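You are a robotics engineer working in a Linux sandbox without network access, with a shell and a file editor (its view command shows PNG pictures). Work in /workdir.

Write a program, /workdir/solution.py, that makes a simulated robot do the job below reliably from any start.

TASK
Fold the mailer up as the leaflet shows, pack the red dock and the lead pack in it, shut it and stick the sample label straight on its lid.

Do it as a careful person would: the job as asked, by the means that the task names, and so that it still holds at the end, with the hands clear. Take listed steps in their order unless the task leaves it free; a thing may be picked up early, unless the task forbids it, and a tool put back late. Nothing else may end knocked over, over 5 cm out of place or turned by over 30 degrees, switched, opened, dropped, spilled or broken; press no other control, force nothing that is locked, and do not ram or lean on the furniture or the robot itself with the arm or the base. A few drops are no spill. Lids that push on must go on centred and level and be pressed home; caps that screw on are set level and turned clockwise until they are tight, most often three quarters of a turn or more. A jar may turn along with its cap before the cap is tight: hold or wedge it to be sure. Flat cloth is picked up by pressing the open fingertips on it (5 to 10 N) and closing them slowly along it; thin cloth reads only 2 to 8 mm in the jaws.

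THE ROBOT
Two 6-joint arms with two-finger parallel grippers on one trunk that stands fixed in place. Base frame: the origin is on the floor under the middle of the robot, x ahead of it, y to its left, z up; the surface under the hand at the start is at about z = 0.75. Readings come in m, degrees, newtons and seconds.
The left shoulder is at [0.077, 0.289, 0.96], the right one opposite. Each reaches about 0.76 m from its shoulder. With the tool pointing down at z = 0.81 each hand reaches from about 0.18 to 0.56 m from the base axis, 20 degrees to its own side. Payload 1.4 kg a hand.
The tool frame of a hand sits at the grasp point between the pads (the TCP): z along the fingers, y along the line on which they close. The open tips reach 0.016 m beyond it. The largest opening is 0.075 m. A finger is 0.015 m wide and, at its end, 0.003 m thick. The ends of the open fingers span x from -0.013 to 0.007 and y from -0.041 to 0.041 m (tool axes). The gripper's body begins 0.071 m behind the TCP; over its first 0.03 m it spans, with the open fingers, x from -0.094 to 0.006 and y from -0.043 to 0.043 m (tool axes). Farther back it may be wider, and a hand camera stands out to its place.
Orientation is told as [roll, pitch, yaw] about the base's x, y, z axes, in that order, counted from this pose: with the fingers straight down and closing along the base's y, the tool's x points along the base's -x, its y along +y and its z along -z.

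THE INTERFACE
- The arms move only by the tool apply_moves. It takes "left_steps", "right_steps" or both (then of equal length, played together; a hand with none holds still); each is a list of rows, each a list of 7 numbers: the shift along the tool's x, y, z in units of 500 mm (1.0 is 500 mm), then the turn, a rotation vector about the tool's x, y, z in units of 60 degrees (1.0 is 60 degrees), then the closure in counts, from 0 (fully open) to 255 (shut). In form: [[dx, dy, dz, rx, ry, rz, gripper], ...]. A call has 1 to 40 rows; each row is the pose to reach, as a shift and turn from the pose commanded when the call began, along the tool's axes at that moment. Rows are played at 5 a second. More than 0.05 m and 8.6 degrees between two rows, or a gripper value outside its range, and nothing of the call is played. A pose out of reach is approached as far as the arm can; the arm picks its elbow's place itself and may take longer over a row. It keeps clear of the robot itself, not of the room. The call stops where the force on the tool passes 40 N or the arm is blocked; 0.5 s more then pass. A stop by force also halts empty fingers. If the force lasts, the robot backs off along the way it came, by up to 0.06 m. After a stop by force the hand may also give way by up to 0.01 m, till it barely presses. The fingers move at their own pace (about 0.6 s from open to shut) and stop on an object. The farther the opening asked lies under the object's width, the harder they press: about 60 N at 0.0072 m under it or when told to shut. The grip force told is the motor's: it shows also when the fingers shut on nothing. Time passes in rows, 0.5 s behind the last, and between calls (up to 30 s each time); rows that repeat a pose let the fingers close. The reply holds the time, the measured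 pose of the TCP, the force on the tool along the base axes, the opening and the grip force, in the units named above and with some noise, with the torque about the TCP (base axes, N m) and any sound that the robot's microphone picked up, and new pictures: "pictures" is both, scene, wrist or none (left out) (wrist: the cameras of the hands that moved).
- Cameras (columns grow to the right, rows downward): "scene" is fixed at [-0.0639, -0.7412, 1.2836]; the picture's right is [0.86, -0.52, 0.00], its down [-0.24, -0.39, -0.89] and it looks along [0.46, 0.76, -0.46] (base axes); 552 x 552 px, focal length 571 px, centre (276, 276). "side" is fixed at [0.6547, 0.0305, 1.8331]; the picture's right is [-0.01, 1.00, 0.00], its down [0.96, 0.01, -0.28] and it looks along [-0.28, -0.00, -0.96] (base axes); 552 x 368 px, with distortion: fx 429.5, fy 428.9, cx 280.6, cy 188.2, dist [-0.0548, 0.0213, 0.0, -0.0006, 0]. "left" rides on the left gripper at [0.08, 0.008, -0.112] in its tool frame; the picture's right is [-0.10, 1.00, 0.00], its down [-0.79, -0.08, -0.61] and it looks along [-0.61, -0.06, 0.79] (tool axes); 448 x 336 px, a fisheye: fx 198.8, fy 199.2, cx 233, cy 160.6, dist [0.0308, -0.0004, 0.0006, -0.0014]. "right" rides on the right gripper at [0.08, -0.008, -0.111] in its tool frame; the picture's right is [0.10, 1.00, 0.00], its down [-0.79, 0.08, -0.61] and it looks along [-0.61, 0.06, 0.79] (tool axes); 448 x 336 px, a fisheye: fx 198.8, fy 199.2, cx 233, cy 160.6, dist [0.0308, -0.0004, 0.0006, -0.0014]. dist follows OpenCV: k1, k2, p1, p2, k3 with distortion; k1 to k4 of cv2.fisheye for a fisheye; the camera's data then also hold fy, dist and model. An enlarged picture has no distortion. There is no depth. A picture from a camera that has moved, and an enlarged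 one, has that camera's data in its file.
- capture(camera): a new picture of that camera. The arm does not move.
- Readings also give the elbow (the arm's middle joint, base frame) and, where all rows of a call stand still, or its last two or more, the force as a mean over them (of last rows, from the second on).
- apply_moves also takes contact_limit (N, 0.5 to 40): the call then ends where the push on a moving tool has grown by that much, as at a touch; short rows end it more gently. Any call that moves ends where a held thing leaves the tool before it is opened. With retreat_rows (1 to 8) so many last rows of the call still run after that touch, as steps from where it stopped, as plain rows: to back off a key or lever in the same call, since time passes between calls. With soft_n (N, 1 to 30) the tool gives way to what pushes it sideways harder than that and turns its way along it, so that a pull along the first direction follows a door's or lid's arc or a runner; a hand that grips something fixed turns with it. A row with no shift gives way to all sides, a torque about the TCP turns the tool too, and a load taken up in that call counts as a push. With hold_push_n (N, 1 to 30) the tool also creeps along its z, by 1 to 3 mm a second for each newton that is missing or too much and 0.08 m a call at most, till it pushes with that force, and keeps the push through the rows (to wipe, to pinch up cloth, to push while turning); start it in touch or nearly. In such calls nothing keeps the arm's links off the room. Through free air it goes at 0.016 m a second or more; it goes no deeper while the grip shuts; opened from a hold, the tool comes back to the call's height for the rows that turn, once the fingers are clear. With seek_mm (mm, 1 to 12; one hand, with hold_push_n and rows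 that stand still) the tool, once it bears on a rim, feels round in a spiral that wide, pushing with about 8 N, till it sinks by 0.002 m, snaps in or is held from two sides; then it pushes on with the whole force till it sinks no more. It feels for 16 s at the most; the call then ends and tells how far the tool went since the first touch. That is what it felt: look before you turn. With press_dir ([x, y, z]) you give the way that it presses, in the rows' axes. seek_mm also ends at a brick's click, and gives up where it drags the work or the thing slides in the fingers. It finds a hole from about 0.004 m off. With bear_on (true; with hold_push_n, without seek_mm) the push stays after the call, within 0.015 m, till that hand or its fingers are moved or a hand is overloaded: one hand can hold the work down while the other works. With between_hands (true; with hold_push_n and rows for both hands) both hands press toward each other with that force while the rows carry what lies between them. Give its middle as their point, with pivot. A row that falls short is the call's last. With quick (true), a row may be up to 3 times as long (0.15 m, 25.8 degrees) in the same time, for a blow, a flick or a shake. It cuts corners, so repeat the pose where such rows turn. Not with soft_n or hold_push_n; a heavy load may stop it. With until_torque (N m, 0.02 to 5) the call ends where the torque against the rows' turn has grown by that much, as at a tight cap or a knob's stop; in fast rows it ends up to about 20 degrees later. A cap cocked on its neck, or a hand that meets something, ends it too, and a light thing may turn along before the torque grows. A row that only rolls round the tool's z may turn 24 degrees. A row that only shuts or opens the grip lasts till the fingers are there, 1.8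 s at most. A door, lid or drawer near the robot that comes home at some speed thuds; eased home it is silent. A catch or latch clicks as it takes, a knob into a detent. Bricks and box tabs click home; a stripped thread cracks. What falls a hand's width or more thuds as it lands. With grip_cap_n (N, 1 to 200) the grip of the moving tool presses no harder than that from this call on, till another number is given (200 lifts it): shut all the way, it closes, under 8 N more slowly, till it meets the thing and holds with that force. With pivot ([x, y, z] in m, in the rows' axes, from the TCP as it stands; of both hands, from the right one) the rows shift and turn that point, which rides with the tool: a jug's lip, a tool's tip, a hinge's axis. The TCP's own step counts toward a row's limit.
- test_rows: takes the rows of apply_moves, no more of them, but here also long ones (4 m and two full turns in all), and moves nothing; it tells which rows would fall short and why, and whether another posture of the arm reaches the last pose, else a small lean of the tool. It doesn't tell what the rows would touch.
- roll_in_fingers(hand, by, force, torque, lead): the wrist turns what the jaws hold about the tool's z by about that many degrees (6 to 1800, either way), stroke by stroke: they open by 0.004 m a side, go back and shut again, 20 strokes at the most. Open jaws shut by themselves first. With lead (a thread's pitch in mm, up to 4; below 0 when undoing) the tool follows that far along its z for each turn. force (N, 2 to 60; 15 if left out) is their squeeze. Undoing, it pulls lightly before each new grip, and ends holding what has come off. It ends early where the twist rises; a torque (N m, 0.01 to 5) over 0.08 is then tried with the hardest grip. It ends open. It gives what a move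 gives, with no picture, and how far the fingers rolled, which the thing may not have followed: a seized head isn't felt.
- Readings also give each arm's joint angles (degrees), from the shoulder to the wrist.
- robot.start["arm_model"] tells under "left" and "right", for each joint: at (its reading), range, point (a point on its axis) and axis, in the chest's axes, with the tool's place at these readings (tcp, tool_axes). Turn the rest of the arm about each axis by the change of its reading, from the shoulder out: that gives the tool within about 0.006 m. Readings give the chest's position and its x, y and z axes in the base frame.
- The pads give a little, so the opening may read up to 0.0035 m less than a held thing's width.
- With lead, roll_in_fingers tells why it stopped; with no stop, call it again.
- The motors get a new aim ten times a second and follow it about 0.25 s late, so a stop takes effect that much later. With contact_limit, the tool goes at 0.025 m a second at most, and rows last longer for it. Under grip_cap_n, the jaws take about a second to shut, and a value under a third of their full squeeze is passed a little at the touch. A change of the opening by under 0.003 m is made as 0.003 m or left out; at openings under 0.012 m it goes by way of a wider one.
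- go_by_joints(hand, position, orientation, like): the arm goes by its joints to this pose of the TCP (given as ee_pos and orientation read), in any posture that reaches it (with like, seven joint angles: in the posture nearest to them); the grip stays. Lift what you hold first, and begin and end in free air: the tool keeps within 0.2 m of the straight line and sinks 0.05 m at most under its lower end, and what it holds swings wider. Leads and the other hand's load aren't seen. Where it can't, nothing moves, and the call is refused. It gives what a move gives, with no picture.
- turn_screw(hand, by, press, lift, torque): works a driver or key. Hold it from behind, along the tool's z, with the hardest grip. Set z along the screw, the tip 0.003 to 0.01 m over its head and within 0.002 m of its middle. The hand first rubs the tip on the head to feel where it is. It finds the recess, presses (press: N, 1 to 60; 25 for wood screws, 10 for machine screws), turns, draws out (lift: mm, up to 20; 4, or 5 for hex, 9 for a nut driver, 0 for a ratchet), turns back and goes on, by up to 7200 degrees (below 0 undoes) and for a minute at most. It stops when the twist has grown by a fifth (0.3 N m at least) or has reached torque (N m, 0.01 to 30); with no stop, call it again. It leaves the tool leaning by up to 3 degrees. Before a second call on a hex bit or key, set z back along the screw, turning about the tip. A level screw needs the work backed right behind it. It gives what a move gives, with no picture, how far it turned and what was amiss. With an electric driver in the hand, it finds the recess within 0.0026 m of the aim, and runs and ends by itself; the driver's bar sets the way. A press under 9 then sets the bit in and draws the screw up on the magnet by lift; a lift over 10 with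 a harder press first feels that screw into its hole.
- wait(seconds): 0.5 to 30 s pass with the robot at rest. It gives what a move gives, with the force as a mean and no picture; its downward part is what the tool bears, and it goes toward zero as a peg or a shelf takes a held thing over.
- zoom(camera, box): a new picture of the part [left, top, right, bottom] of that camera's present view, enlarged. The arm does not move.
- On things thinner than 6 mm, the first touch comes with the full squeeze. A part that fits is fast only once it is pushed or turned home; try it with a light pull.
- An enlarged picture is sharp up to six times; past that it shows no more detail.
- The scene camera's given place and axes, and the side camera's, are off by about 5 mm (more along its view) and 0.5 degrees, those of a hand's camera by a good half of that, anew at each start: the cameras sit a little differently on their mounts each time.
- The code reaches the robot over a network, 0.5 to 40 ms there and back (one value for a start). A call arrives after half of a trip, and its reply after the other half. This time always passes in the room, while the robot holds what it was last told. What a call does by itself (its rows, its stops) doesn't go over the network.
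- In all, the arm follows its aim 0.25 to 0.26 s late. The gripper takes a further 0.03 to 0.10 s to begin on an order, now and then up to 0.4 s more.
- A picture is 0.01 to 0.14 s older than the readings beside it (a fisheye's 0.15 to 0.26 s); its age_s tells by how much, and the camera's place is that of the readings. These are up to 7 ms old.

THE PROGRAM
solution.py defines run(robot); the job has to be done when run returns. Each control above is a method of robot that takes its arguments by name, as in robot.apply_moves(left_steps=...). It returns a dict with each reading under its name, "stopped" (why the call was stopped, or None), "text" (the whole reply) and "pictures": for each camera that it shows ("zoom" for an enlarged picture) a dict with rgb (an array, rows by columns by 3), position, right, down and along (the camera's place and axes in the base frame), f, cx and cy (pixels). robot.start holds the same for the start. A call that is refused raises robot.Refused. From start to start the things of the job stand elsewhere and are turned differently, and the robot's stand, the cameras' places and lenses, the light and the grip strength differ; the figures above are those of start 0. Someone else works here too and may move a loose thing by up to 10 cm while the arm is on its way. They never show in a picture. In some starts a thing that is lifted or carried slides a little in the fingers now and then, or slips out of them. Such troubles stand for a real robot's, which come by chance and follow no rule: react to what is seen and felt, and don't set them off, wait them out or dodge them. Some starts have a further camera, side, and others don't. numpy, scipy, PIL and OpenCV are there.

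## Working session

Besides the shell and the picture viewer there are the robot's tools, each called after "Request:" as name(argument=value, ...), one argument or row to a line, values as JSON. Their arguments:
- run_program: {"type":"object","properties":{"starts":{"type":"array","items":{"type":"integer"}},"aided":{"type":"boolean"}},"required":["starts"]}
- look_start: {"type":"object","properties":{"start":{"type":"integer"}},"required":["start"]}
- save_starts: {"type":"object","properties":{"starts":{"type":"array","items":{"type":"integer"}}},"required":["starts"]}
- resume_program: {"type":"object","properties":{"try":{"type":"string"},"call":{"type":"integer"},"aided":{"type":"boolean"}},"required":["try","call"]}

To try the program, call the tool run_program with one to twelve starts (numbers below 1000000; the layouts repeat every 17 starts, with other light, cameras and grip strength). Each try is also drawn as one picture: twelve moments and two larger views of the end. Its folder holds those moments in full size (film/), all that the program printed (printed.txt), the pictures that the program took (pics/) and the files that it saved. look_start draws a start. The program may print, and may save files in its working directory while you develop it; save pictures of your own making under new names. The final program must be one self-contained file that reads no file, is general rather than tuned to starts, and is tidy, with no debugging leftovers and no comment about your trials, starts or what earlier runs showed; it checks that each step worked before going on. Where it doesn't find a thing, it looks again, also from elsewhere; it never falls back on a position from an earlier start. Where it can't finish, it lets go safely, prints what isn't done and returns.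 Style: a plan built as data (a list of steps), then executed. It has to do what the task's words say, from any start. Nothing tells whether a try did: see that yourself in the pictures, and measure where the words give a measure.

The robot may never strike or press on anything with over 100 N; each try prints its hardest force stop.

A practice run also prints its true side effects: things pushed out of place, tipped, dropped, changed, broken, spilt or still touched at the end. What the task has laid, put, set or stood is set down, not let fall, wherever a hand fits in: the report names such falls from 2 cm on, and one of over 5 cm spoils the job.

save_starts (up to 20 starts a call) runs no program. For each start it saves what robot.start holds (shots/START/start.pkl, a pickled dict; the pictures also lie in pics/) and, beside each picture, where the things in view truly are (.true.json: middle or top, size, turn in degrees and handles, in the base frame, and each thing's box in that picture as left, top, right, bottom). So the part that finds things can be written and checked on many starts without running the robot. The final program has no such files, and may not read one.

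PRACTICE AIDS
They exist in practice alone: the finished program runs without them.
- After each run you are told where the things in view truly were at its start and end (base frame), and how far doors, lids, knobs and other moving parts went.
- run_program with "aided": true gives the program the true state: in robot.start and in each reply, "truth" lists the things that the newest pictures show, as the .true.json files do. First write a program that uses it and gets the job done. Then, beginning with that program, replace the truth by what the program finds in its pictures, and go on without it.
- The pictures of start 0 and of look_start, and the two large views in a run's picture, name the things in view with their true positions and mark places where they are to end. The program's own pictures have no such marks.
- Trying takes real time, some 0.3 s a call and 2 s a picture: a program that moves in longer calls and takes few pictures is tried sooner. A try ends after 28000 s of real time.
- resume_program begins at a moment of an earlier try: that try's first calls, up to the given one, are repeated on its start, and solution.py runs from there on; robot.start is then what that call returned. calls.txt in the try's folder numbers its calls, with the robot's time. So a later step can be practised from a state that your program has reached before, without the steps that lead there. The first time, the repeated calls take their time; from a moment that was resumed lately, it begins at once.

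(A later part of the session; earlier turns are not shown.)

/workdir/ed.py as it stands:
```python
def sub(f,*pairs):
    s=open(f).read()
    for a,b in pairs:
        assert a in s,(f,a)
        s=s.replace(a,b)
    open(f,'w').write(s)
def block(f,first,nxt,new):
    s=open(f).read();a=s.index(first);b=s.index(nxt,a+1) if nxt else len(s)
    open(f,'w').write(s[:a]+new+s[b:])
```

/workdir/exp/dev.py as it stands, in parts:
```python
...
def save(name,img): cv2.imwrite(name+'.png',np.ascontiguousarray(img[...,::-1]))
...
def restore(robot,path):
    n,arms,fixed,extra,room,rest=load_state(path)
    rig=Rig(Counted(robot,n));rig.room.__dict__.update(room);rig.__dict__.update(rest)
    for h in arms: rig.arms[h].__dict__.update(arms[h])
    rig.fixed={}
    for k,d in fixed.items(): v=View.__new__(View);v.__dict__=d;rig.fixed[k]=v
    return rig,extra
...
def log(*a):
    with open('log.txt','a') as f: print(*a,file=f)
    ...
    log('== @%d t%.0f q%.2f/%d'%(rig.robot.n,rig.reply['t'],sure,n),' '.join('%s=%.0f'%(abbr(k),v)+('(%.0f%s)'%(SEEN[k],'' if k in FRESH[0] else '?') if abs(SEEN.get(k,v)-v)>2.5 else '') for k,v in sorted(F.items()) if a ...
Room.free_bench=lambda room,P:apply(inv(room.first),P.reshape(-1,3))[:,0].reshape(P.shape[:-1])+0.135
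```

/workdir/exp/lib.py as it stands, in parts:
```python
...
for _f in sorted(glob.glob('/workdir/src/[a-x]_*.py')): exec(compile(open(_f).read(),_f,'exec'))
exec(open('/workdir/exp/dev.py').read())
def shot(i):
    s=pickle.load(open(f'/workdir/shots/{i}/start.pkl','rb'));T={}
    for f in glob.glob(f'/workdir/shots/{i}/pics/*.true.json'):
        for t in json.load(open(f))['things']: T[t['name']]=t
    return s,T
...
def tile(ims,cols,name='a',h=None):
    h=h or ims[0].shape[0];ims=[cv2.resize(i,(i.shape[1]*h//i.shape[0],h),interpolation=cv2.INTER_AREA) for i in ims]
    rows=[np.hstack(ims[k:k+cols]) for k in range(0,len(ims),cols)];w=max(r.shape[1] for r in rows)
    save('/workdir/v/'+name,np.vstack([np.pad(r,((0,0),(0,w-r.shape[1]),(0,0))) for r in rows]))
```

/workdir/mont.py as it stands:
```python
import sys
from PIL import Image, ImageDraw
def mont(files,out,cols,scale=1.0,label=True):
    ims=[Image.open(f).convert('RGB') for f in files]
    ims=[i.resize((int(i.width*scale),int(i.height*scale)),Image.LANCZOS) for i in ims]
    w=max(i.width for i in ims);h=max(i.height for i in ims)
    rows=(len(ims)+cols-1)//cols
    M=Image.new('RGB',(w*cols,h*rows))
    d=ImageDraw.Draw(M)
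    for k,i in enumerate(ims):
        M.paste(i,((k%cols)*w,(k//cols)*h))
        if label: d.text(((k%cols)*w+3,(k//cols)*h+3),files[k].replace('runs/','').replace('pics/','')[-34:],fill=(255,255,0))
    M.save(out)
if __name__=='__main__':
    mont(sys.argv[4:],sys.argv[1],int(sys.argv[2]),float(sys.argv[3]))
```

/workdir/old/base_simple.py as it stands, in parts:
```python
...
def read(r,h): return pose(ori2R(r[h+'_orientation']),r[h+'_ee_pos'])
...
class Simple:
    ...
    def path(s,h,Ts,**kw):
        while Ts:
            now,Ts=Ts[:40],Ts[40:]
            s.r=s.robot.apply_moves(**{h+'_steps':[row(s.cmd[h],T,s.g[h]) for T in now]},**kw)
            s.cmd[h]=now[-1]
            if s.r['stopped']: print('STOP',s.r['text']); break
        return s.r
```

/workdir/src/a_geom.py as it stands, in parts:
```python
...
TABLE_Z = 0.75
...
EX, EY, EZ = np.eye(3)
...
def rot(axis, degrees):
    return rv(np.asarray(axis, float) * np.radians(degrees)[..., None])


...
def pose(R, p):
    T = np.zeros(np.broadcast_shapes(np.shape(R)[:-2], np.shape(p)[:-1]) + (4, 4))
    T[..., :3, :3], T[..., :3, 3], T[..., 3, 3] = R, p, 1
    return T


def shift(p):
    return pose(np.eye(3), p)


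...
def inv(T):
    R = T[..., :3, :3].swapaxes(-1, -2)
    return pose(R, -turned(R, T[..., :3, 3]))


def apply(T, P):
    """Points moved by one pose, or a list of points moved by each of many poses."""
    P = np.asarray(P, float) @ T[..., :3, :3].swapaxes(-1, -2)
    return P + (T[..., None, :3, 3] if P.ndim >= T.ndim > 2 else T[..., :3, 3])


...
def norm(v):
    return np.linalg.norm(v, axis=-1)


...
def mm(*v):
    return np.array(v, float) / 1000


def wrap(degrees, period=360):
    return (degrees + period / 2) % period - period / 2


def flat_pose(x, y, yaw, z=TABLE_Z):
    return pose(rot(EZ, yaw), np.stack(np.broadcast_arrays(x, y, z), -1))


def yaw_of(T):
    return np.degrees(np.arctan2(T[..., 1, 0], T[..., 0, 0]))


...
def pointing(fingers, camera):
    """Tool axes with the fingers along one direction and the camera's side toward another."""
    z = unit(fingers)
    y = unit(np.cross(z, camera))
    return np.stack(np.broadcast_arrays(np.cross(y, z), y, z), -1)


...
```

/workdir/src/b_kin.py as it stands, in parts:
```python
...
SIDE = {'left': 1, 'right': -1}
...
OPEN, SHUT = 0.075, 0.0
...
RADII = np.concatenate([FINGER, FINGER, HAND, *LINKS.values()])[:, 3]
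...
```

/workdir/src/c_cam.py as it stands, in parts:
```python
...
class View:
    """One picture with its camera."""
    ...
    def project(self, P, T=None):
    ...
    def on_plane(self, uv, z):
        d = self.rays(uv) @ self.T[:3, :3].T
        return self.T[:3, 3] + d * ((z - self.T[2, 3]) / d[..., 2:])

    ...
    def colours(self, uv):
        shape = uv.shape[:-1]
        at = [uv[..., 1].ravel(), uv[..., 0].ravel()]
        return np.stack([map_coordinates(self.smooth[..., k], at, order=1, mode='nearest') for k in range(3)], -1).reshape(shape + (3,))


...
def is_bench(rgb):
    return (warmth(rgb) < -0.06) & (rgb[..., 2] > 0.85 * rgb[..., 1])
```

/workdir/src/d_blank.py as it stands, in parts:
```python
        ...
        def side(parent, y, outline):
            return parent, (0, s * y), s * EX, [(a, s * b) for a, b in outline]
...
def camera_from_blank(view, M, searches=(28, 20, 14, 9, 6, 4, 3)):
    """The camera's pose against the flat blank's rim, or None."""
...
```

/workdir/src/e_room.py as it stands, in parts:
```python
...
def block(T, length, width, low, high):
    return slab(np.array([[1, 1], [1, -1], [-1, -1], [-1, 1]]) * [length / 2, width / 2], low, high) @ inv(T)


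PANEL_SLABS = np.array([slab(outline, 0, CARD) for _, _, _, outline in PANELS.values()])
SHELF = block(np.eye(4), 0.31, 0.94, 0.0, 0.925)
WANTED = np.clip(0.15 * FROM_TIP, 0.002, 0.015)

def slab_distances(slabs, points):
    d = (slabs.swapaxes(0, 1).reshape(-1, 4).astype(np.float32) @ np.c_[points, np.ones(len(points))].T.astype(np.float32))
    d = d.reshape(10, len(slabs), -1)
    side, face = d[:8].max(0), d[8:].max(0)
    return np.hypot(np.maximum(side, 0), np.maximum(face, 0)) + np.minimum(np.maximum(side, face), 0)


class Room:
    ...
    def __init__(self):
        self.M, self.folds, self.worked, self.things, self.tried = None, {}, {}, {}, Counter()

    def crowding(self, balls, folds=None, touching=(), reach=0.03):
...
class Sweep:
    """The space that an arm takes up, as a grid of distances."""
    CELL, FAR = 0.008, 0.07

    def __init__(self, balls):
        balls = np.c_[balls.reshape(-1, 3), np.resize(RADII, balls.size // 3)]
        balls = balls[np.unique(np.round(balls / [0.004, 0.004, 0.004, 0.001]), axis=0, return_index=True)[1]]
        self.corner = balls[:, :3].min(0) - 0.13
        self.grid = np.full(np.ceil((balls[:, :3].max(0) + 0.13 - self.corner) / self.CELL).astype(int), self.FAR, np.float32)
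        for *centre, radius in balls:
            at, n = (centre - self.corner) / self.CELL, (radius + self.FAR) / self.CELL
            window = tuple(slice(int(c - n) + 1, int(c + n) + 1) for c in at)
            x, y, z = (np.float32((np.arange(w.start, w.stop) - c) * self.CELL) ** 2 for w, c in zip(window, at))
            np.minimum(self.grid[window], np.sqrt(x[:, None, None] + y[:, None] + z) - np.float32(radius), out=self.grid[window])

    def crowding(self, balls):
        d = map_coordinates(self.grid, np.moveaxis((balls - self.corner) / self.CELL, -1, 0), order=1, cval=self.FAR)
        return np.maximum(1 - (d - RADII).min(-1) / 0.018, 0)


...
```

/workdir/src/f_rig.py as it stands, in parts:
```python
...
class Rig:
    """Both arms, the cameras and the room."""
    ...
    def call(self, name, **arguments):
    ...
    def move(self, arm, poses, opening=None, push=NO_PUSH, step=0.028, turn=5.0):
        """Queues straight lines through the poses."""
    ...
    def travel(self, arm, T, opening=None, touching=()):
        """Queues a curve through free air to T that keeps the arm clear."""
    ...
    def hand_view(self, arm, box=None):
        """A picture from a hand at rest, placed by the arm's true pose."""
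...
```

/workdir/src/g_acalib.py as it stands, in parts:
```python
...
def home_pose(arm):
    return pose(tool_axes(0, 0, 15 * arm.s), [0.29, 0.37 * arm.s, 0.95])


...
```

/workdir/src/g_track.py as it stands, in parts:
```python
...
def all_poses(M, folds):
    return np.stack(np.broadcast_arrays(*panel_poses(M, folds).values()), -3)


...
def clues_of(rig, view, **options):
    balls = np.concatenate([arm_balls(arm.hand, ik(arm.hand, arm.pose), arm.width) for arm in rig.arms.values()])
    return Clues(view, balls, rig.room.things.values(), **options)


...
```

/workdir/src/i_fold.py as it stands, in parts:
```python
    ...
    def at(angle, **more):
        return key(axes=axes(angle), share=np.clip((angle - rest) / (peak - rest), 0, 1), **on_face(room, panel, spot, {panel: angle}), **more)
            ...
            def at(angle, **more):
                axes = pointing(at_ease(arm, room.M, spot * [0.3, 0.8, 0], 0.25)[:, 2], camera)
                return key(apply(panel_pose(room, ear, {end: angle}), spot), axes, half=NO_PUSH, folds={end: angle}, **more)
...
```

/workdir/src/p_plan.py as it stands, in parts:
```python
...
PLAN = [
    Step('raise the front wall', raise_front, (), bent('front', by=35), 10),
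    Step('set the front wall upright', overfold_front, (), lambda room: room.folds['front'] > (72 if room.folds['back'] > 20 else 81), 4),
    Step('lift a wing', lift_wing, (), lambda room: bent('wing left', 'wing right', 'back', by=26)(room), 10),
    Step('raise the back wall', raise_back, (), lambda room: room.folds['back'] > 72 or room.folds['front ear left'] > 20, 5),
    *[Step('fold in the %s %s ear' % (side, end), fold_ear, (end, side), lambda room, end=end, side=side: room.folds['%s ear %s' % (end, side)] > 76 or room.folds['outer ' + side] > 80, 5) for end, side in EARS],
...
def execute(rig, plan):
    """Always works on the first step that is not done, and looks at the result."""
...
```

```bash
cd /workdir; cat exp/feas.py | cut -c1-200; grep -A9 '## fold in the right back' runs/061_start3/log.txt | cut -c1-100 | grep -v '^==' | head -40;  grep -m1 -A12 '## fold in the left back' runs/061_start5/log.txt | cut -c1-100 | grep -v '^=='; grep -m1 -A12 '## fold in the left back' runs/061_start13/log.txt | cut -c1-100 | grep -v '^=='
```

```text
exec(open('/workdir/exp/lib.py').read())
os.chdir('/tmp/dry')
class R0:
    start=shot(3)[0];Refused=Exception
rig,_=restore(R0,'051_start3/ck_cal.pkl');room=rig.room;room.things={}
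for a in rig.arms.values(): a.offset*=0
OUT=[]
def perform(rig,strokes,holds,**k):
    if PAIR: s,h=plan_pair(room,strokes,holds);OUT[:]=[max(s.tight,h.tight),s,h]
    else: s=best_of(strokes,room);OUT[:]=[s.tight,s]
def perform_alone(rig,strokes,**k): s=best_of(strokes,room);OUT[:]=[s.tight,s]
def table(name,f,folds):
    print(name)
    for x in(0.35,0.385,0.42):
        r=[]
        for yaw in(-15,0,15):
            for y in(0.06,0,-0.06):
                room.M=flat_pose(x,y,yaw);room.folds={**dict.fromkeys(NAMES[1:],0.0),**folds};f();r.append('%.1f'%OUT[0])
            r.append('|')
        print(' ',x,*r)
def one(f,folds,*M):
    global log
    room.M=flat_pose(*M);room.folds={**dict.fromkeys(NAMES[1:],0.0),**folds};f();l=log;log=print;why(OUT[1],room,Sweep(OUT[2].bodies()) if len(OUT)>2 else None);log=l
PAIR=False
## fold in the right back ear
   plan right 1 0.52 [-0.  -0.9 -0.6 -0.6 -0.4  0.8] 0.51 [-0.4  0.4  0.3 -0.1 -0. ]
   near 0.58 [ 1.7 -8.5  0.4] [ 0.4 -0.2 -0.7]
     3 @257 [15.  2.  8.] [0.] -35 [22] 82/84 w 0 0
     4 @258 [ 3. -1.  2.] [-1.3] -35 [43] 82/84 w 0 0
     5 @259 [-0. -2.  0.] [-1.5] -35 [65] 82/84 w 0 0
     6 @260 [ 1. -1.  3.] [-1.7] -35 [87] 82/84 w 0 0
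     7 @261 [ 1. -3. -2.] [-1.7] -35 [109] 82/84 w 0 0
     8 @262 [2. 0. 0.] [-1.9] -35 [130] 82/84 w 0 0
     9 @263 [1. 2. 0.] [-1.6] -35 [152] 82/84 w 0 0
--
## fold in the right back ear
   plan right 2 1.84 [-0.  -3.5  0.4  0.1 -0.4  0.5] 0.0 [0. 0. 0. 0. 0.]
   place 11.0 213.2 [0.369 0.072] -2
   plan left 0 0.0 [0.]
   near 0.74 [-3.3 -1.3  1.6] [ 0.1  0.5 -0.1]
     6 @274 [-1.  4.  0.] [] -99 [] 82/83 w 2 0
     7 @275 [-2.  3.  1.] [] -99 [] 82/83 w 2 0
## fold in the right back ear
   plan right 2 0.63 [ 0.7  0.8 -2.3 -1.  -0.7  0.1] 0.41 [-0.6  0.4  0.3  0.7 -0.3]
   place 13.9 20.5 [0.365 0.071] -1
   plan left 0 0.0 [0.]
   near 0.75 [-2.2 -3.3  2.7] [-0.1  0.3 -0.3]
     6 @284 [-2.  2.  1.] [] -99 [] 82/83 w 2 0
     7 @285 [-0.  1.  0.] [] -99 [] 82/83 w 2 0
## fold in the right back ear
   plan right 3 0.73 [ 0.4  0.8 -2.5  0.7  0.1 -0. ] 0.37 [-0.8  0.5 -0.  -0.8 -0.7]
   place 14.3 13.9 [0.366 0.075] 0
   near 0.57 [-1.1 -4.4  1.7] [ 0.3 -0.6 -0.2]
   ! 295 stops so far: 1, the hardest at 40 N
   ! 295 stopped in row 2 (right hand): the force on the tool passed its limit at 40 N (the readings
   ! 296 stops so far: 1, the hardest at 40 N
TROUBLE a move fell short: stopped in row 2 (right hand): the force on the tool passed its limit at 
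   ! 297 stops so far: 1, the hardest at 40 N
   ! 298 stops so far: 1, the hardest at 40 N
--
## fold in the right back ear
   plan right 0 0.49 [ 0.6  0.3 -0.9 -0.7 -1.1  0.9] 0.28 [-0.2  0.4 -0.3  0.3 -0. ]
   ! 303 stops so far: 1, the hardest at 40 N
   near 0.59 [-2.1 -4.   0.7] [ 0.5 -0.5 -0.4]
## fold in the left back ear
   plan left 0 0.0 [-0.8 -0.9  0.3 -0.1  0.3 -0.1] 0.0 [ 0.3  0.1 -0.3  0.2 -0.3]
   near 0.52 [-1.1  2.2  1.5] [ 0.6 -2.5  0.9]
     3 @200 [12. -0.  7.] [0.] -34 [22] 75/83 w 0 0
     4 @201 [ 4. -1.  2.] [-1.4] -34 [43] 75/83 w 0 0
     5 @202 [ 2. -2.  2.] [-1.6] -34 [65] 75/83 w 0 0
     6 @203 [4. 1. 2.] [-1.4] -34 [87] 75/83 w 0 0
     7 @204 [1. 0. 1.] [-1.4] -34 [109] 75/83 w 0 0
     8 @205 [ 1.  0. -1.] [-1.3] -34 [130] 75/83 w 0 0
     9 @206 [ 1. -1.  1.] [-1.2] -34 [152] 75/83 w 0 0
## fold in the left back ear
   plan left 0 0.41 [-0.6 -0.3  1.4  0.5  0.  -1. ] 0.31 [ 0.3  0.4 -0.2  0.3 -0.6]
## fold in the left back ear
   plan left 0 0.2 [-0.5 -0.9  0.6  0.1 -0.3 -0.7] 0.06 [0. 0. 0. 0. 0.]
   near 0.58 [-0.2  2.7  5.7] [-0.3 -1.3  0.6]
     3 @187 [12. -2.  9.] [0.] 22 [22] 74/77 w 0 0
     4 @188 [7. 2. 3.] [-1.] 11 [43] 74/72 w 0 0
     5 @189 [4. 0. 1.] [-1.7] 11 [65] 74/72 w 0 0
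     6 @190 [ 1. -0.  1.] [-1.9] 11 [87] 74/72 w 0 0
     7 @191 [4. 0. 3.] [-1.7] 11 [109] 74/72 w 0 0
     8 @192 [ 2. -2.  0.] [-1.5] 11 [130] 74/72 w 0 0
     9 @193 [-2. -1. -2.] [-1.] 11 [152] 74/72 w 0 0
## fold in the left back ear
   plan left 0 0.06 [ 0.3 -0.5  0.5 -0.4  0.   0.5] 0.0 [ 0.6 -0.1  0.4 -0.1 -0.1]
```

```bash
cd /workdir; sed -n 98,108p runs/061_start19/calls.txt | cut -c1-120; ls runs/061_start19/film; python3 mont.py v/a.png 3 1 runs/061_start19/pics/002_scene.png runs/061_start19/pics/003_side.png runs/061_start19/pics/000_side.png
```

```text
98 149.1 s wait
99 155.8 s apply_moves
100 155.8 s capture
101 156.6 s apply_moves
102 157.4 s apply_moves
103 158.1 s apply_moves
104 162.3 s apply_moves
105 165.4 s apply_moves
106 171.0 s apply_moves
107 171.0 s capture
108 171.0 s capture
00_0s.png
01_24s.png
02_41s.png
03_71s.png
04_98s.png
05_118s.png
06_157s.png
07_192s.png
08_252s.png
09_324s.png
10_381s.png
11_459s.png
```

View /workdir/v/a.png

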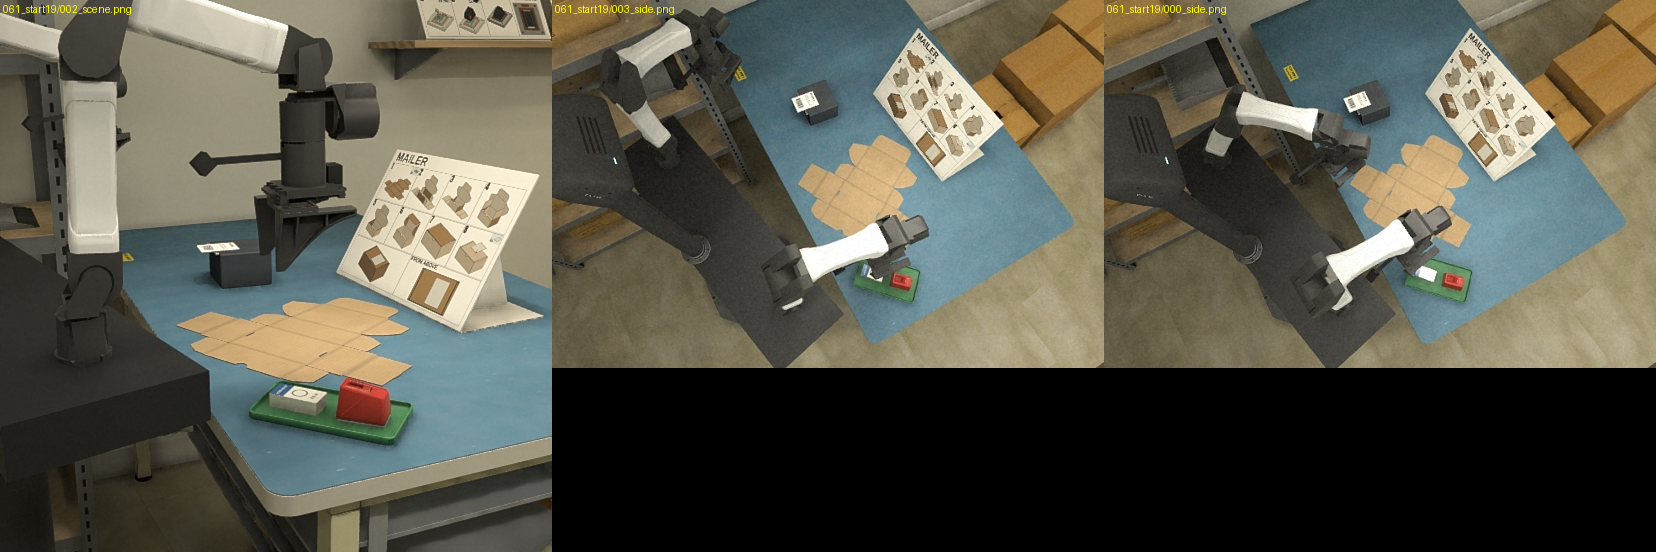

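```bash
cd /workdir
cat >> exp/lib.py <<'E'
def pic(f):
    d=json.load(open(f[:-4]+'.json'));d['rgb']=cv2.imread(f)[...,::-1];return View(d)
def cal_clues(run,side=False):
    A=pickle.load(open('/workdir/runs/%s/auto.pkl'%run,'rb'));last=min(n for n in A if pickle.loads(A[n])[4]['M'] is not None)
    class R: start=shot(3)[0];Refused=Exception
    end,_=restore(R,'%s@%d'%(run,last));out=[]
    for f in sorted(glob.glob('/workdir/runs/%s/pics/*.png'%run)):
        n,cam=os.path.basename(f)[:-4].split('_');n=int(n)
        if 0<n<last and cam!='zoom' and (side or cam!='side'):
            rig,_=restore(R,'%s@%d'%(run,max(k for k in A if k<=n)));V=pic(f)
            for h,a in rig.arms.items(): a.offset,a.mount=end.arms[h].offset,end.arms[h].mount
            if cam in SIDE: a=rig.arms[cam];V.T=a.pose@a.mount@inv(a.told)@V.told
            else: V.T=end.fixed[cam].T
            out.append(clues_of(rig,V))
    return end,out
E
cat > /tmp/t4.py <<'E'
exec(open('/workdir/exp/lib.py').read())
ims=[]
for run in('061_start18','061_start19','061_start5'):
    rig,C=cal_clues(run)
    step=0.0025;xs=np.arange(0.85,0.1,-step);ys=np.arange(0.65,-0.65,-step)
    for z in(0.75,0.774,0.825):
        g=np.stack(np.meshgrid(xs,ys,[z],indexing='ij'),-1)[:,:,0];S=[]
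        for c in C:
            uv=c.view.project(g);S.append(np.where((c.at(uv)[2]>0)[...,None],c.view.colours(uv),np.nan))
        ims.append(np.nan_to_num(np.nanmean(S,0)).astype(np.uint8))
tile(ims,3)
E
python3 /tmp/t4.py 2>&1 | tail -3
```

```text
/tmp/t4.py:10: RuntimeWarning: Mean of empty slice
  ims.append(np.nan_to_num(np.nanmean(S,0)).astype(np.uint8))
```

View /workdir/v/a.png

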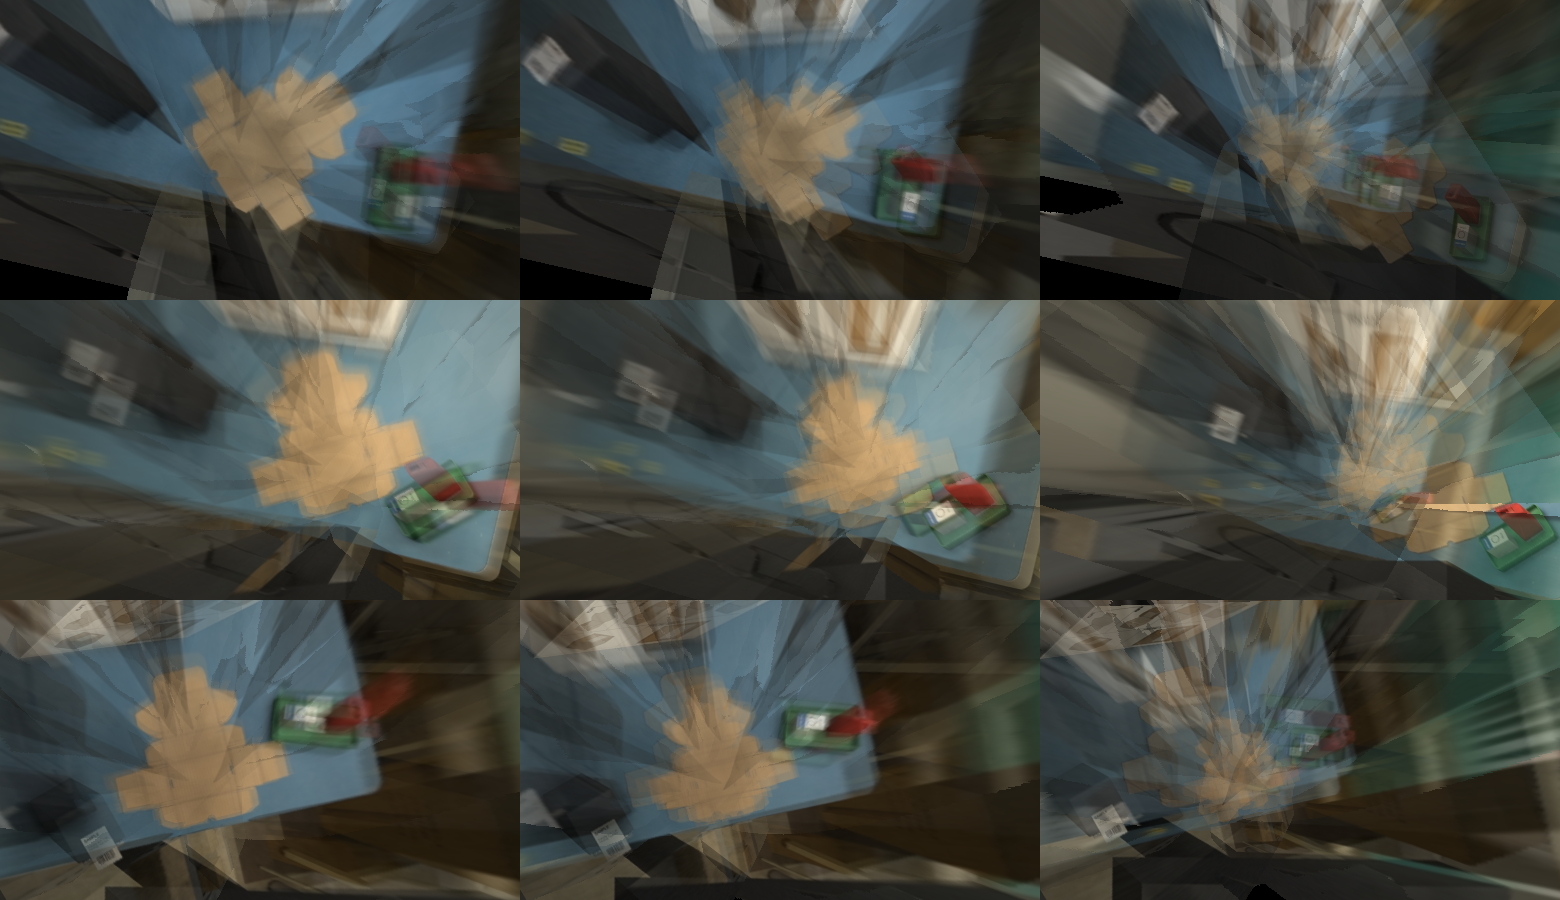

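```bash
cd /workdir; cat > /tmp/t5.py <<'E'
exec(open('/workdir/exp/lib.py').read())
ims=[]
for i,cam in((1,'left'),(3,'left'),(7,'left'),(13,'left'),(2,'right'),(6,'right'),(9,'right'),(11,'right')):
    s,T=shot(i);ims.append(s['pictures'][cam]['rgb'])
for i,n in((0,'red dock'),(6,'red dock'),(13,'red dock'),(8,'sample label'),(11,'sample label')):
    s,T=shot(i);V=View(s['pictures']['scene']);u,v=V.project(T[n]['centre']).astype(int);ims.append(cv2.resize(V.rgb[max(v-45,0):v+45,max(0,u-48):u+48],(358,336),interpolation=cv2.INTER_CUBIC))
save('/workdir/v/a',np.vstack([np.hstack(ims[:4])[:,:1790],np.hstack(ims[4:8])[:,:1790],np.hstack(ims[8:])]))
done=set()
for i in range(17):
    T=shot(i)[1]
    for n in('label feeder','sample label','red dock','lead pack','sample tray'):
        if n in T and n not in done: done.add(n);print(i,T[n])
print(os.listdir('/workdir/shots'))
print({n for i in range(17) for n in shot(i)[1] if not n.startswith('mailer')})
E
python3 /tmp/t5.py
```

```text
0 {'name': 'sample label', 'centre': [0.466, 0.32, 0.825], 'size': [0.06, 0.08, 0.0], 'yaw': -70.0, 'tilt': 0, 'foot_top_z': [0.824, 0.826], 'box': [321, 142, 353, 181]}
0 {'name': 'red dock', 'centre': [0.244, -0.265, 0.778], 'size': [0.044, 0.066, 0.048], 'yaw': -106.0, 'tilt': 0, 'foot_top_z': [0.754, 0.802], 'box': [31, 66, 68, 111]}
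0 {'name': 'lead pack', 'centre': [0.332, -0.296, 0.764], 'size': [0.036, 0.07, 0.02], 'yaw': -112.0, 'tilt': 0, 'foot_top_z': [0.754, 0.774], 'box': [45, 107, 69, 143]}
0 {'name': 'sample tray', 'centre': [0.286, -0.28, 0.756], 'size': [0.11, 0.2, 0.012], 'yaw': -109.0, 'tilt': 0, 'foot_top_z': [0.75, 0.762], 'box': [24, 44, 93, 149]}
5 {'name': 'label feeder', 'centre': [0.314, 0.498, 0.787], 'size': [0.12, 0.118, 0.075], 'yaw': -60.0, 'tilt': 0, 'foot_top_z': [0.75, 0.825], 'box': [330, 0, 436, 123]}
['700012', '3', '30008', '33', '8', '5', '17', '202', '40009', '21', '9', '2', '1006', '11', '13', '6', '14', '19', '404', '303', '600011', '500010', '7', '0', '22', '505', '20', '10', '18', '15', '2007', '12', '16', '50', '4', '101', '1']
{'label feeder', 'red dock', 'sample label', 'lead pack', 'sample tray'}
```

View /workdir/v/a.png

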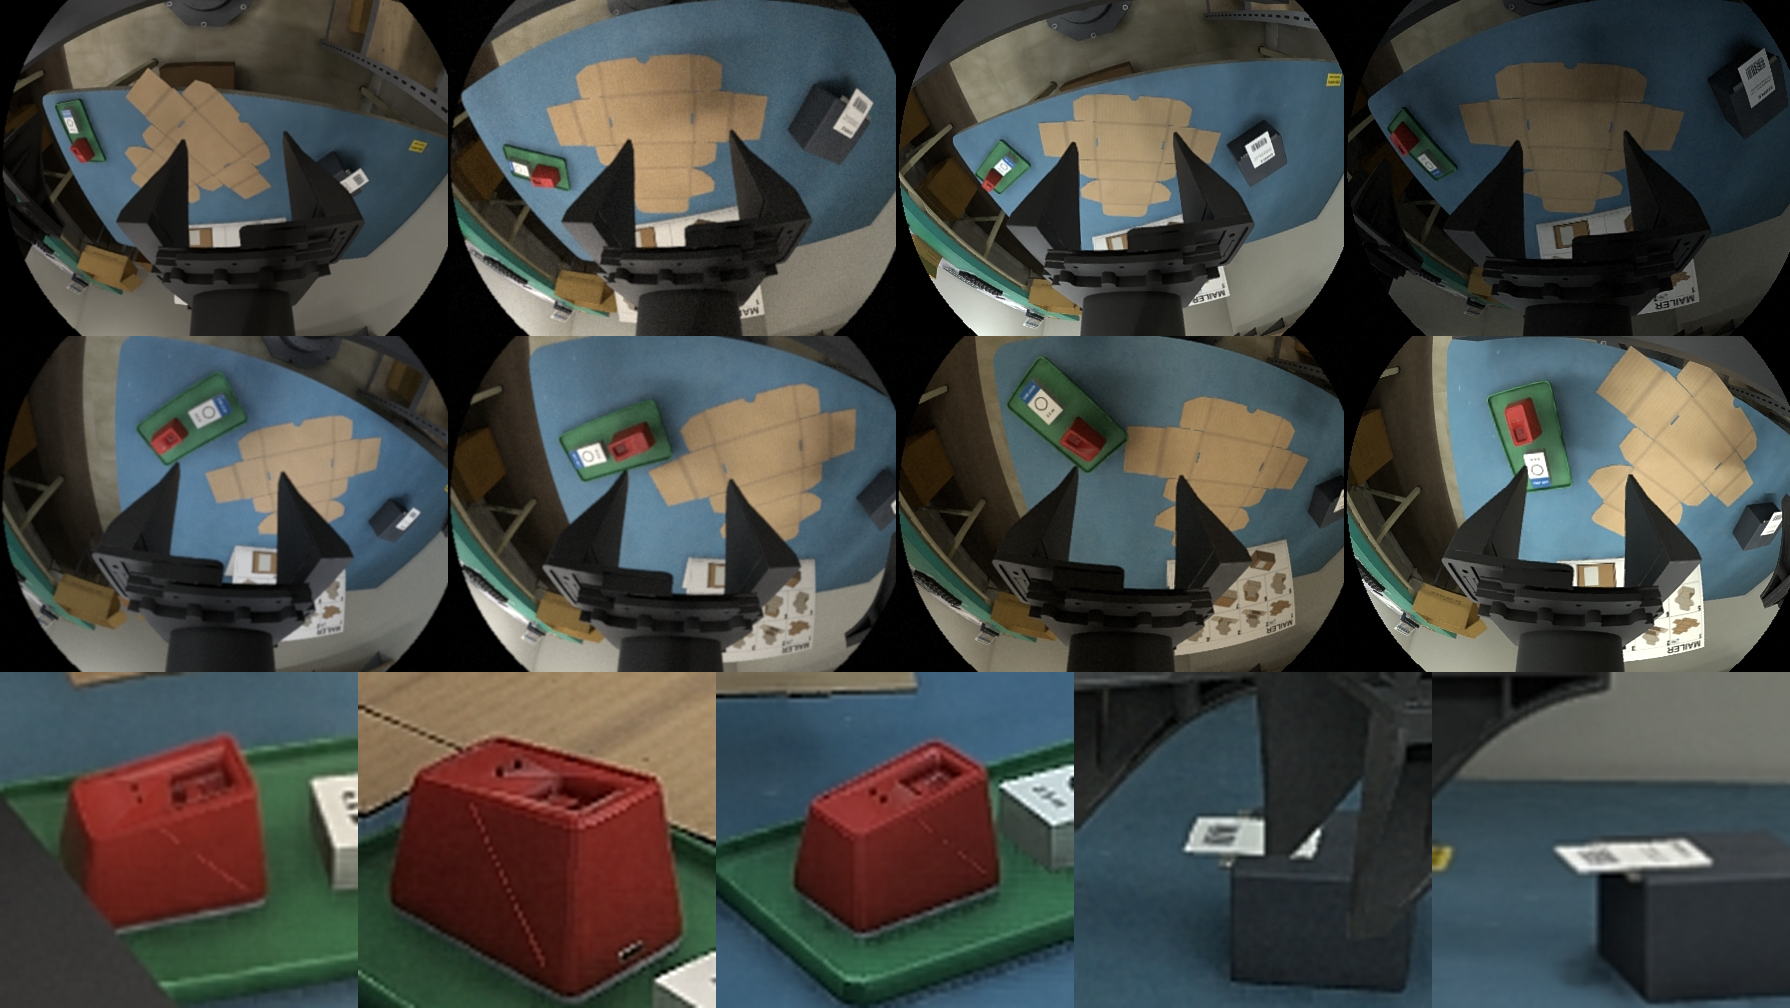

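```bash
cd /workdir; cat > src/g_zsurvey.py <<'E'
# ---------------------------------------------------------------- the other things
# Each has a frame on the bench, with x along its long side.
def tier(length, width, z):
    return np.array([[x * length / 2, y * width / 2, z] for x in (-1, 1) for y in (-1, 1)]) / 1000


def is_green(rgb):
    return (rgb[..., 1] > 1.3 * rgb[..., 0]) & (rgb[..., 1] > 1.1 * rgb[..., 2])


def is_red(rgb):
    return rgb[..., 0] > 1.9 * rgb[..., 1:].max(-1) + 5


def on_green(rgb):
    """What lies within green patches, and is neither green nor red."""
    within = np.zeros(rgb.shape[:2], np.uint8)
    for outline in outlines(is_green(rgb)):
        cv2.fillConvexPoly(within, cv2.convexHull(outline), 1)
    return (within > 0) & ~is_green(rgb) & (cv2.dilate(np.uint8(is_red(rgb)), np.ones((5, 5))) == 0)


def whites(rgb):
    bench = np.median(np.r_[rgb[is_bench(rgb)][:, 1], 90])
    return [rgb.min(-1) > min(level * bench, 235) for level in (1.15, 1.45, 1.8)]


Kind = namedtuple('Kind', 'corners masks')
KINDS = {
    'tray': Kind(np.r_[tier(196, 106, 0), tier(196, 106, 12)], lambda rgb: [is_green(rgb)]),
    'dock': Kind(np.r_[tier(64, 42, 7), tier(54, 30, 49)], lambda rgb: [is_red(rgb)]),
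    'pack': Kind(np.r_[tier(70, 36, 4), tier(70, 36, 24)], lambda rgb: [on_green(rgb)]),
    'label': Kind(tier(80, 60, 75), whites),
}
COMPASS = np.array([[np.cos(a), np.sin(a)] for a in np.linspace(0, 2 * np.pi, 24, endpoint=False)])


def outlines(mask):
    mask = cv2.morphologyEx(cv2.morphologyEx(np.uint8(mask), cv2.MORPH_CLOSE, np.ones((3, 3))), cv2.MORPH_OPEN, np.ones((3, 3)))
    return [c[:, 0] for c in cv2.findContours(mask, cv2.RETR_EXTERNAL, cv2.CHAIN_APPROX_NONE)[0] if len(c) > 25]


def fit_outline(view, outline, corners):
    """The place of a convex thing that would show that outline, and the misfit (m)."""
    height = TABLE_Z + corners[:, 2].mean()
    middle = view.on_plane((outline.max(0) + outline.min(0)) / 2, height)
    away = middle - view.T[:3, 3]
    if not (0 < middle[0] < 0.85 and abs(middle[1]) < 0.8) or away[2] * (view.T[:3, :3] @ view.rays(outline[0]))[2] < 0:
        return None, 1.0
    across = pointing(away, view.T[:3, 0])

    def extent(rays):
        rays = rays @ across
        return norm(away) * (rays[:, :2] / rays[:, 2:] @ COMPASS.T).max(0)
    seen = extent(view.rays(outline) @ view.T[:3, :3].T) + 0.5 * norm(away) / view.f[0]

    def misfit(x):
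        return extent(apply(flat_pose(*x), corners) - view.T[:3, 3]) - seen
    first = min(([*middle[:2], yaw] for yaw in range(-90, 90, 15)), key=lambda x: norm(misfit(x)))
    if abs(misfit(first).mean()) > 0.012:
        return None, 1.0
    fit = least_squares(misfit, first, x_scale=[1, 1, 1500], loss='soft_l1', f_scale=0.002, max_nfev=15)
    return flat_pose(*fit.x[:2], wrap(fit.x[2], 180)), np.sqrt(np.mean(fit.fun ** 2))


def feeder_behind(view, T):
    """The label's frame, turned so that its dark feeder lies toward x, or None."""
    def shade(x):
        return np.median(view.colours(view.project(apply(T, [mm(x + k, y, 75) for k in (-8, 0, 8) for y in (-24, -8, 8, 24)]))).max(-1))
    ahead, behind = shade(60), shade(-60)
    return None if min(ahead, behind) > 0.42 * shade(0) else T @ flat_pose(0, 0, 180 * (ahead > 1.25 * behind), 0)


def find_thing(clues, name):
    """Where the pictures show a thing best, or None."""
    found = [(0.007, None)]
    for c in clues:
        for outline in (outline for mask in KINDS[name].masks(c.view.smooth) for outline in outlines(mask & (c.maps[..., 2] > 0))):
            T, misfit = fit_outline(c.view, outline, KINDS[name].corners)
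            if name == 'label' and T is not None:
                T = feeder_behind(c.view, T)
            if T is not None:
                hidden = 1 - c.at(outline[:, None] + 3 * COMPASS[::6])[2].min(1).mean()
                found.append((misfit * 0.07 / np.ptp(KINDS[name].corners[:, 0]) + norm(T[:3, 3] - c.view.T[:3, 3]) / c.view.f[0] + 0.01 * hidden, T))
    log('   find', name, round(min(f[0] for f in found) * 1e3, 1))  # DEV
    return min(found, key=lambda f: f[0])[1]


def note_thing(room, name, T):
    room.places[name] = T
    length, width, height = KINDS[name].corners.max(0)
    room.things[name] = block(T, 2 * length + 0.004, 2 * width + 0.004, 0, height + 0.003)
    if name == 'label':
        room.things['feeder'] = block(T @ shift(mm(43, 0, 0)), 0.118, 0.12, 0, 0.075)


def map_bench(room, clues):
    """How far each spot of the bench lies from its edge and from all that stands on it."""
    grid = BENCH_CORNER + BENCH_CELL * np.stack(np.meshgrid(np.arange(120), np.arange(200), [0], indexing='ij'), -1)[:, :, 0]
    _, bench, clear, *_ = np.stack([c.at(c.view.project(grid)) for c in clues], 1)
    under = slab_distances(PANEL_SLABS @ inv(all_poses(room.M, room.folds)), grid.reshape(-1, 3)).min(0).reshape(grid.shape[:2]) < 0.012
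    free = cv2.morphologyEx(np.uint8((bench * clear).any(0) | under), cv2.MORPH_OPEN, np.ones((3, 3)))
    labels = cv2.connectedComponents(free)[1]
    free, within = labels == np.median(labels[under]), np.zeros_like(free)
    cv2.fillConvexPoly(within, cv2.convexHull(np.argwhere(free.T)), 1)
    free = cv2.morphologyEx(within & (free | ~clear.any(0)), cv2.MORPH_CLOSE, np.ones((5, 5)))
    room.bench = BENCH_CELL * (cv2.distanceTransform(free, cv2.DIST_L2, 3) - cv2.distanceTransform(1 - free, cv2.DIST_L2, 3))


def overview(rig, swing=0):
    """Pictures of the whole bench from both raised hands and from the fixed cameras."""
    for arm in rig.arms.values():
        rig.travel(arm, home_pose(arm) @ pose(rot(EZ, swing * arm.s), np.zeros(3)), OPEN)
        rig.move(arm, arm.goal)
    views = [rig.hand_view(arm) for arm in rig.arms.values()]
    for camera, known in rig.fixed.items():
        views.append(View(rig.call('capture', camera=camera)['pictures'][camera]))
        views[-1].T = known.T
    return [clues_of(rig, view) for view in views]


def survey(rig):
    room, clues = rig.room, overview(rig, 25) + overview(rig, -15)
    for name in KINDS:
        if (T := find_thing(clues, name)) is not None:
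            note_thing(room, name, T)
    map_bench(room, clues)


E
python3 - <<'E'
from ed import *
sub('src/e_room.py',("        self.M, self.folds, self.worked, self.things, self.tried = None, {}, {}, {}, Counter()\n",
'''        self.M, self.folds, self.worked, self.tried = None, {}, {}, Counter()
        self.places, self.things, self.bench = {}, {}, None

    def free_bench(self, points):
        return map_coordinates(self.bench, np.moveaxis((points - BENCH_CORNER) / BENCH_CELL, -1, 0)[:2], order=1, mode='nearest')
'''),("WANTED =","BENCH_CORNER, BENCH_CELL = np.array([0.0, -0.8, TABLE_Z]), 0.008\nWANTED ="),
("(d - RADII).min(-1) / 0.018","((d - RADII).min(-1) - 0.006) / 0.02"),("CELL, FAR = 0.008, 0.07","CELL, FAR = 0.008, 0.075"),("- 0.13\n","- 0.135\n"),("+ 0.13 -","+ 0.135 -"))
block('exp/dev.py',"Room.free_bench",None,"")
E
cat > /tmp/t6.py <<'E'
exec(open('/workdir/exp/lib.py').read())
L=[];log=lambda *a:L.append(a[-1]);ims=[]
for i in sorted(map(int,os.listdir('/workdir/shots')))[:int(sys.argv[1])]:
    s,T=shot(i)
    class R: start=s
    rig=Rig(R);m=T['mailer'];M=flat_pose(*m['centre'][:2],m['yaw']+90);C=[]
    for k,p in s['pictures'].items():
        if k=='side': continue
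        V=View(p);c=clues_of(rig,V);X=camera_from_blank(V,M)
        if X is not None: V.T=X
        if X is not None or k=='scene': C.append(c)
    o=[];t=time.time()
    for n,tn in(('tray','sample tray'),('dock','red dock'),('pack','lead pack'),('label','sample label')):
        P=find_thing(C,n)
        o.append('%s %s'%(L[-1],'NONE' if P is None else '-' if tn not in T else '%3.0f %3.0f'%(norm(P[:2,3]-T[tn]['centre'][:2])*1e3,wrap(yaw_of(P)-T[tn]['yaw']-90,360 if n=='label' else 180))))
    print(i,len(C),' | '.join(o),round(time.time()-t,1))
    rig.room.M=M;map_bench(rig.room,C);b=rig.room.bench[::-1,::-1];ims.append(np.dstack([np.uint8(np.clip(b*1000+60,0,255)*(b>0))]*3))
tile(ims[:18],6,h=180)
E
python3 /tmp/t6.py 24
```

```text
0 3 5.3   3  -1 | 4.5   4   3 | 1.7   2  -1 | 4.7   3 -172 0.3
1 3 2.9   2   2 | 5.1   2   1 | 1.6   2  -0 | 3.7   4  18 0.3
2 3 3.0   3  -2 | 3.7   3 -19 | 2.8   2  -2 | 2.8   5  -3 0.3
3 3 1.8 - | 5.1   1   3 | 2.6   3   0 | 3.7   2  11 0.4
4 3 3.7   3  -0 | 3.2   4  -8 | 5.3   3  -1 | 7.0 NONE 0.3
5 3 3.5 - | 7.0 NONE | 4.9   3   0 | 3.1   3   3 0.3
6 3 3.6   3  -1 | 4.1   1  -1 | 1.4   1  -1 | 2.5   5   6 0.3
7 3 1.7   4  -1 | 2.3   5  -6 | 4.1   3   0 | 3.5   3 -180 0.3
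8 3 2.1 - | 4.4   2   1 | 2.0   1  -1 | 3.4   3   1 0.3
9 3 1.7   3   0 | 5.2   3   4 | 2.2   3   0 | 3.7   2 -180 0.3
10 3 2.1 - | 3.0   4   3 | 3.2   1   1 | 5.6   3 -32 0.3
11 3 2.9   4   0 | 4.6   4  28 | 4.0   1   1 | 3.2   6 -10 0.3
12 3 1.7 - | 4.8   5  -4 | 1.6   1   0 | 3.0   2   1 0.3
13 3 3.6   4   2 | 3.4   5  12 | 6.2   6  11 | 4.4   5 -155 0.3
14 3 1.6 - | 5.4   5   0 | 1.7   2   1 | 3.1   6  15 0.3
15 3 3.0 - | 6.5   6  12 | 3.5   4  -0 | 2.9   2   2 0.4
16 2 3.9 - | 3.8   7  -8 | 7.0 NONE | 5.5   4 -126 0.2
17 3 3.6   3  -1 | 5.5   7  63 | 2.0   2  -2 | 4.4   8 -142 0.3
18 3 2.3   3   2 | 4.9   4   4 | 1.5   3   0 | 3.2   6  17 0.3
19 3 2.7   1  -1 | 4.5   5   2 | 3.6   2   2 | 5.5   3  -6 0.3
20 3 2.2 - | 7.0 NONE | 2.4   3  -1 | 3.0   2   2 0.3
21 3 3.4 - | 3.4   3 -15 | 4.7   1  -1 | 7.0 NONE 0.3
22 3 1.8 - | 3.0  11  -4 | 4.9   4   4 | 2.9   3   1 0.3
33 3 2.8 - | 3.4   7  -6 | 7.0 NONE | 4.5   9 -120 0.2
```

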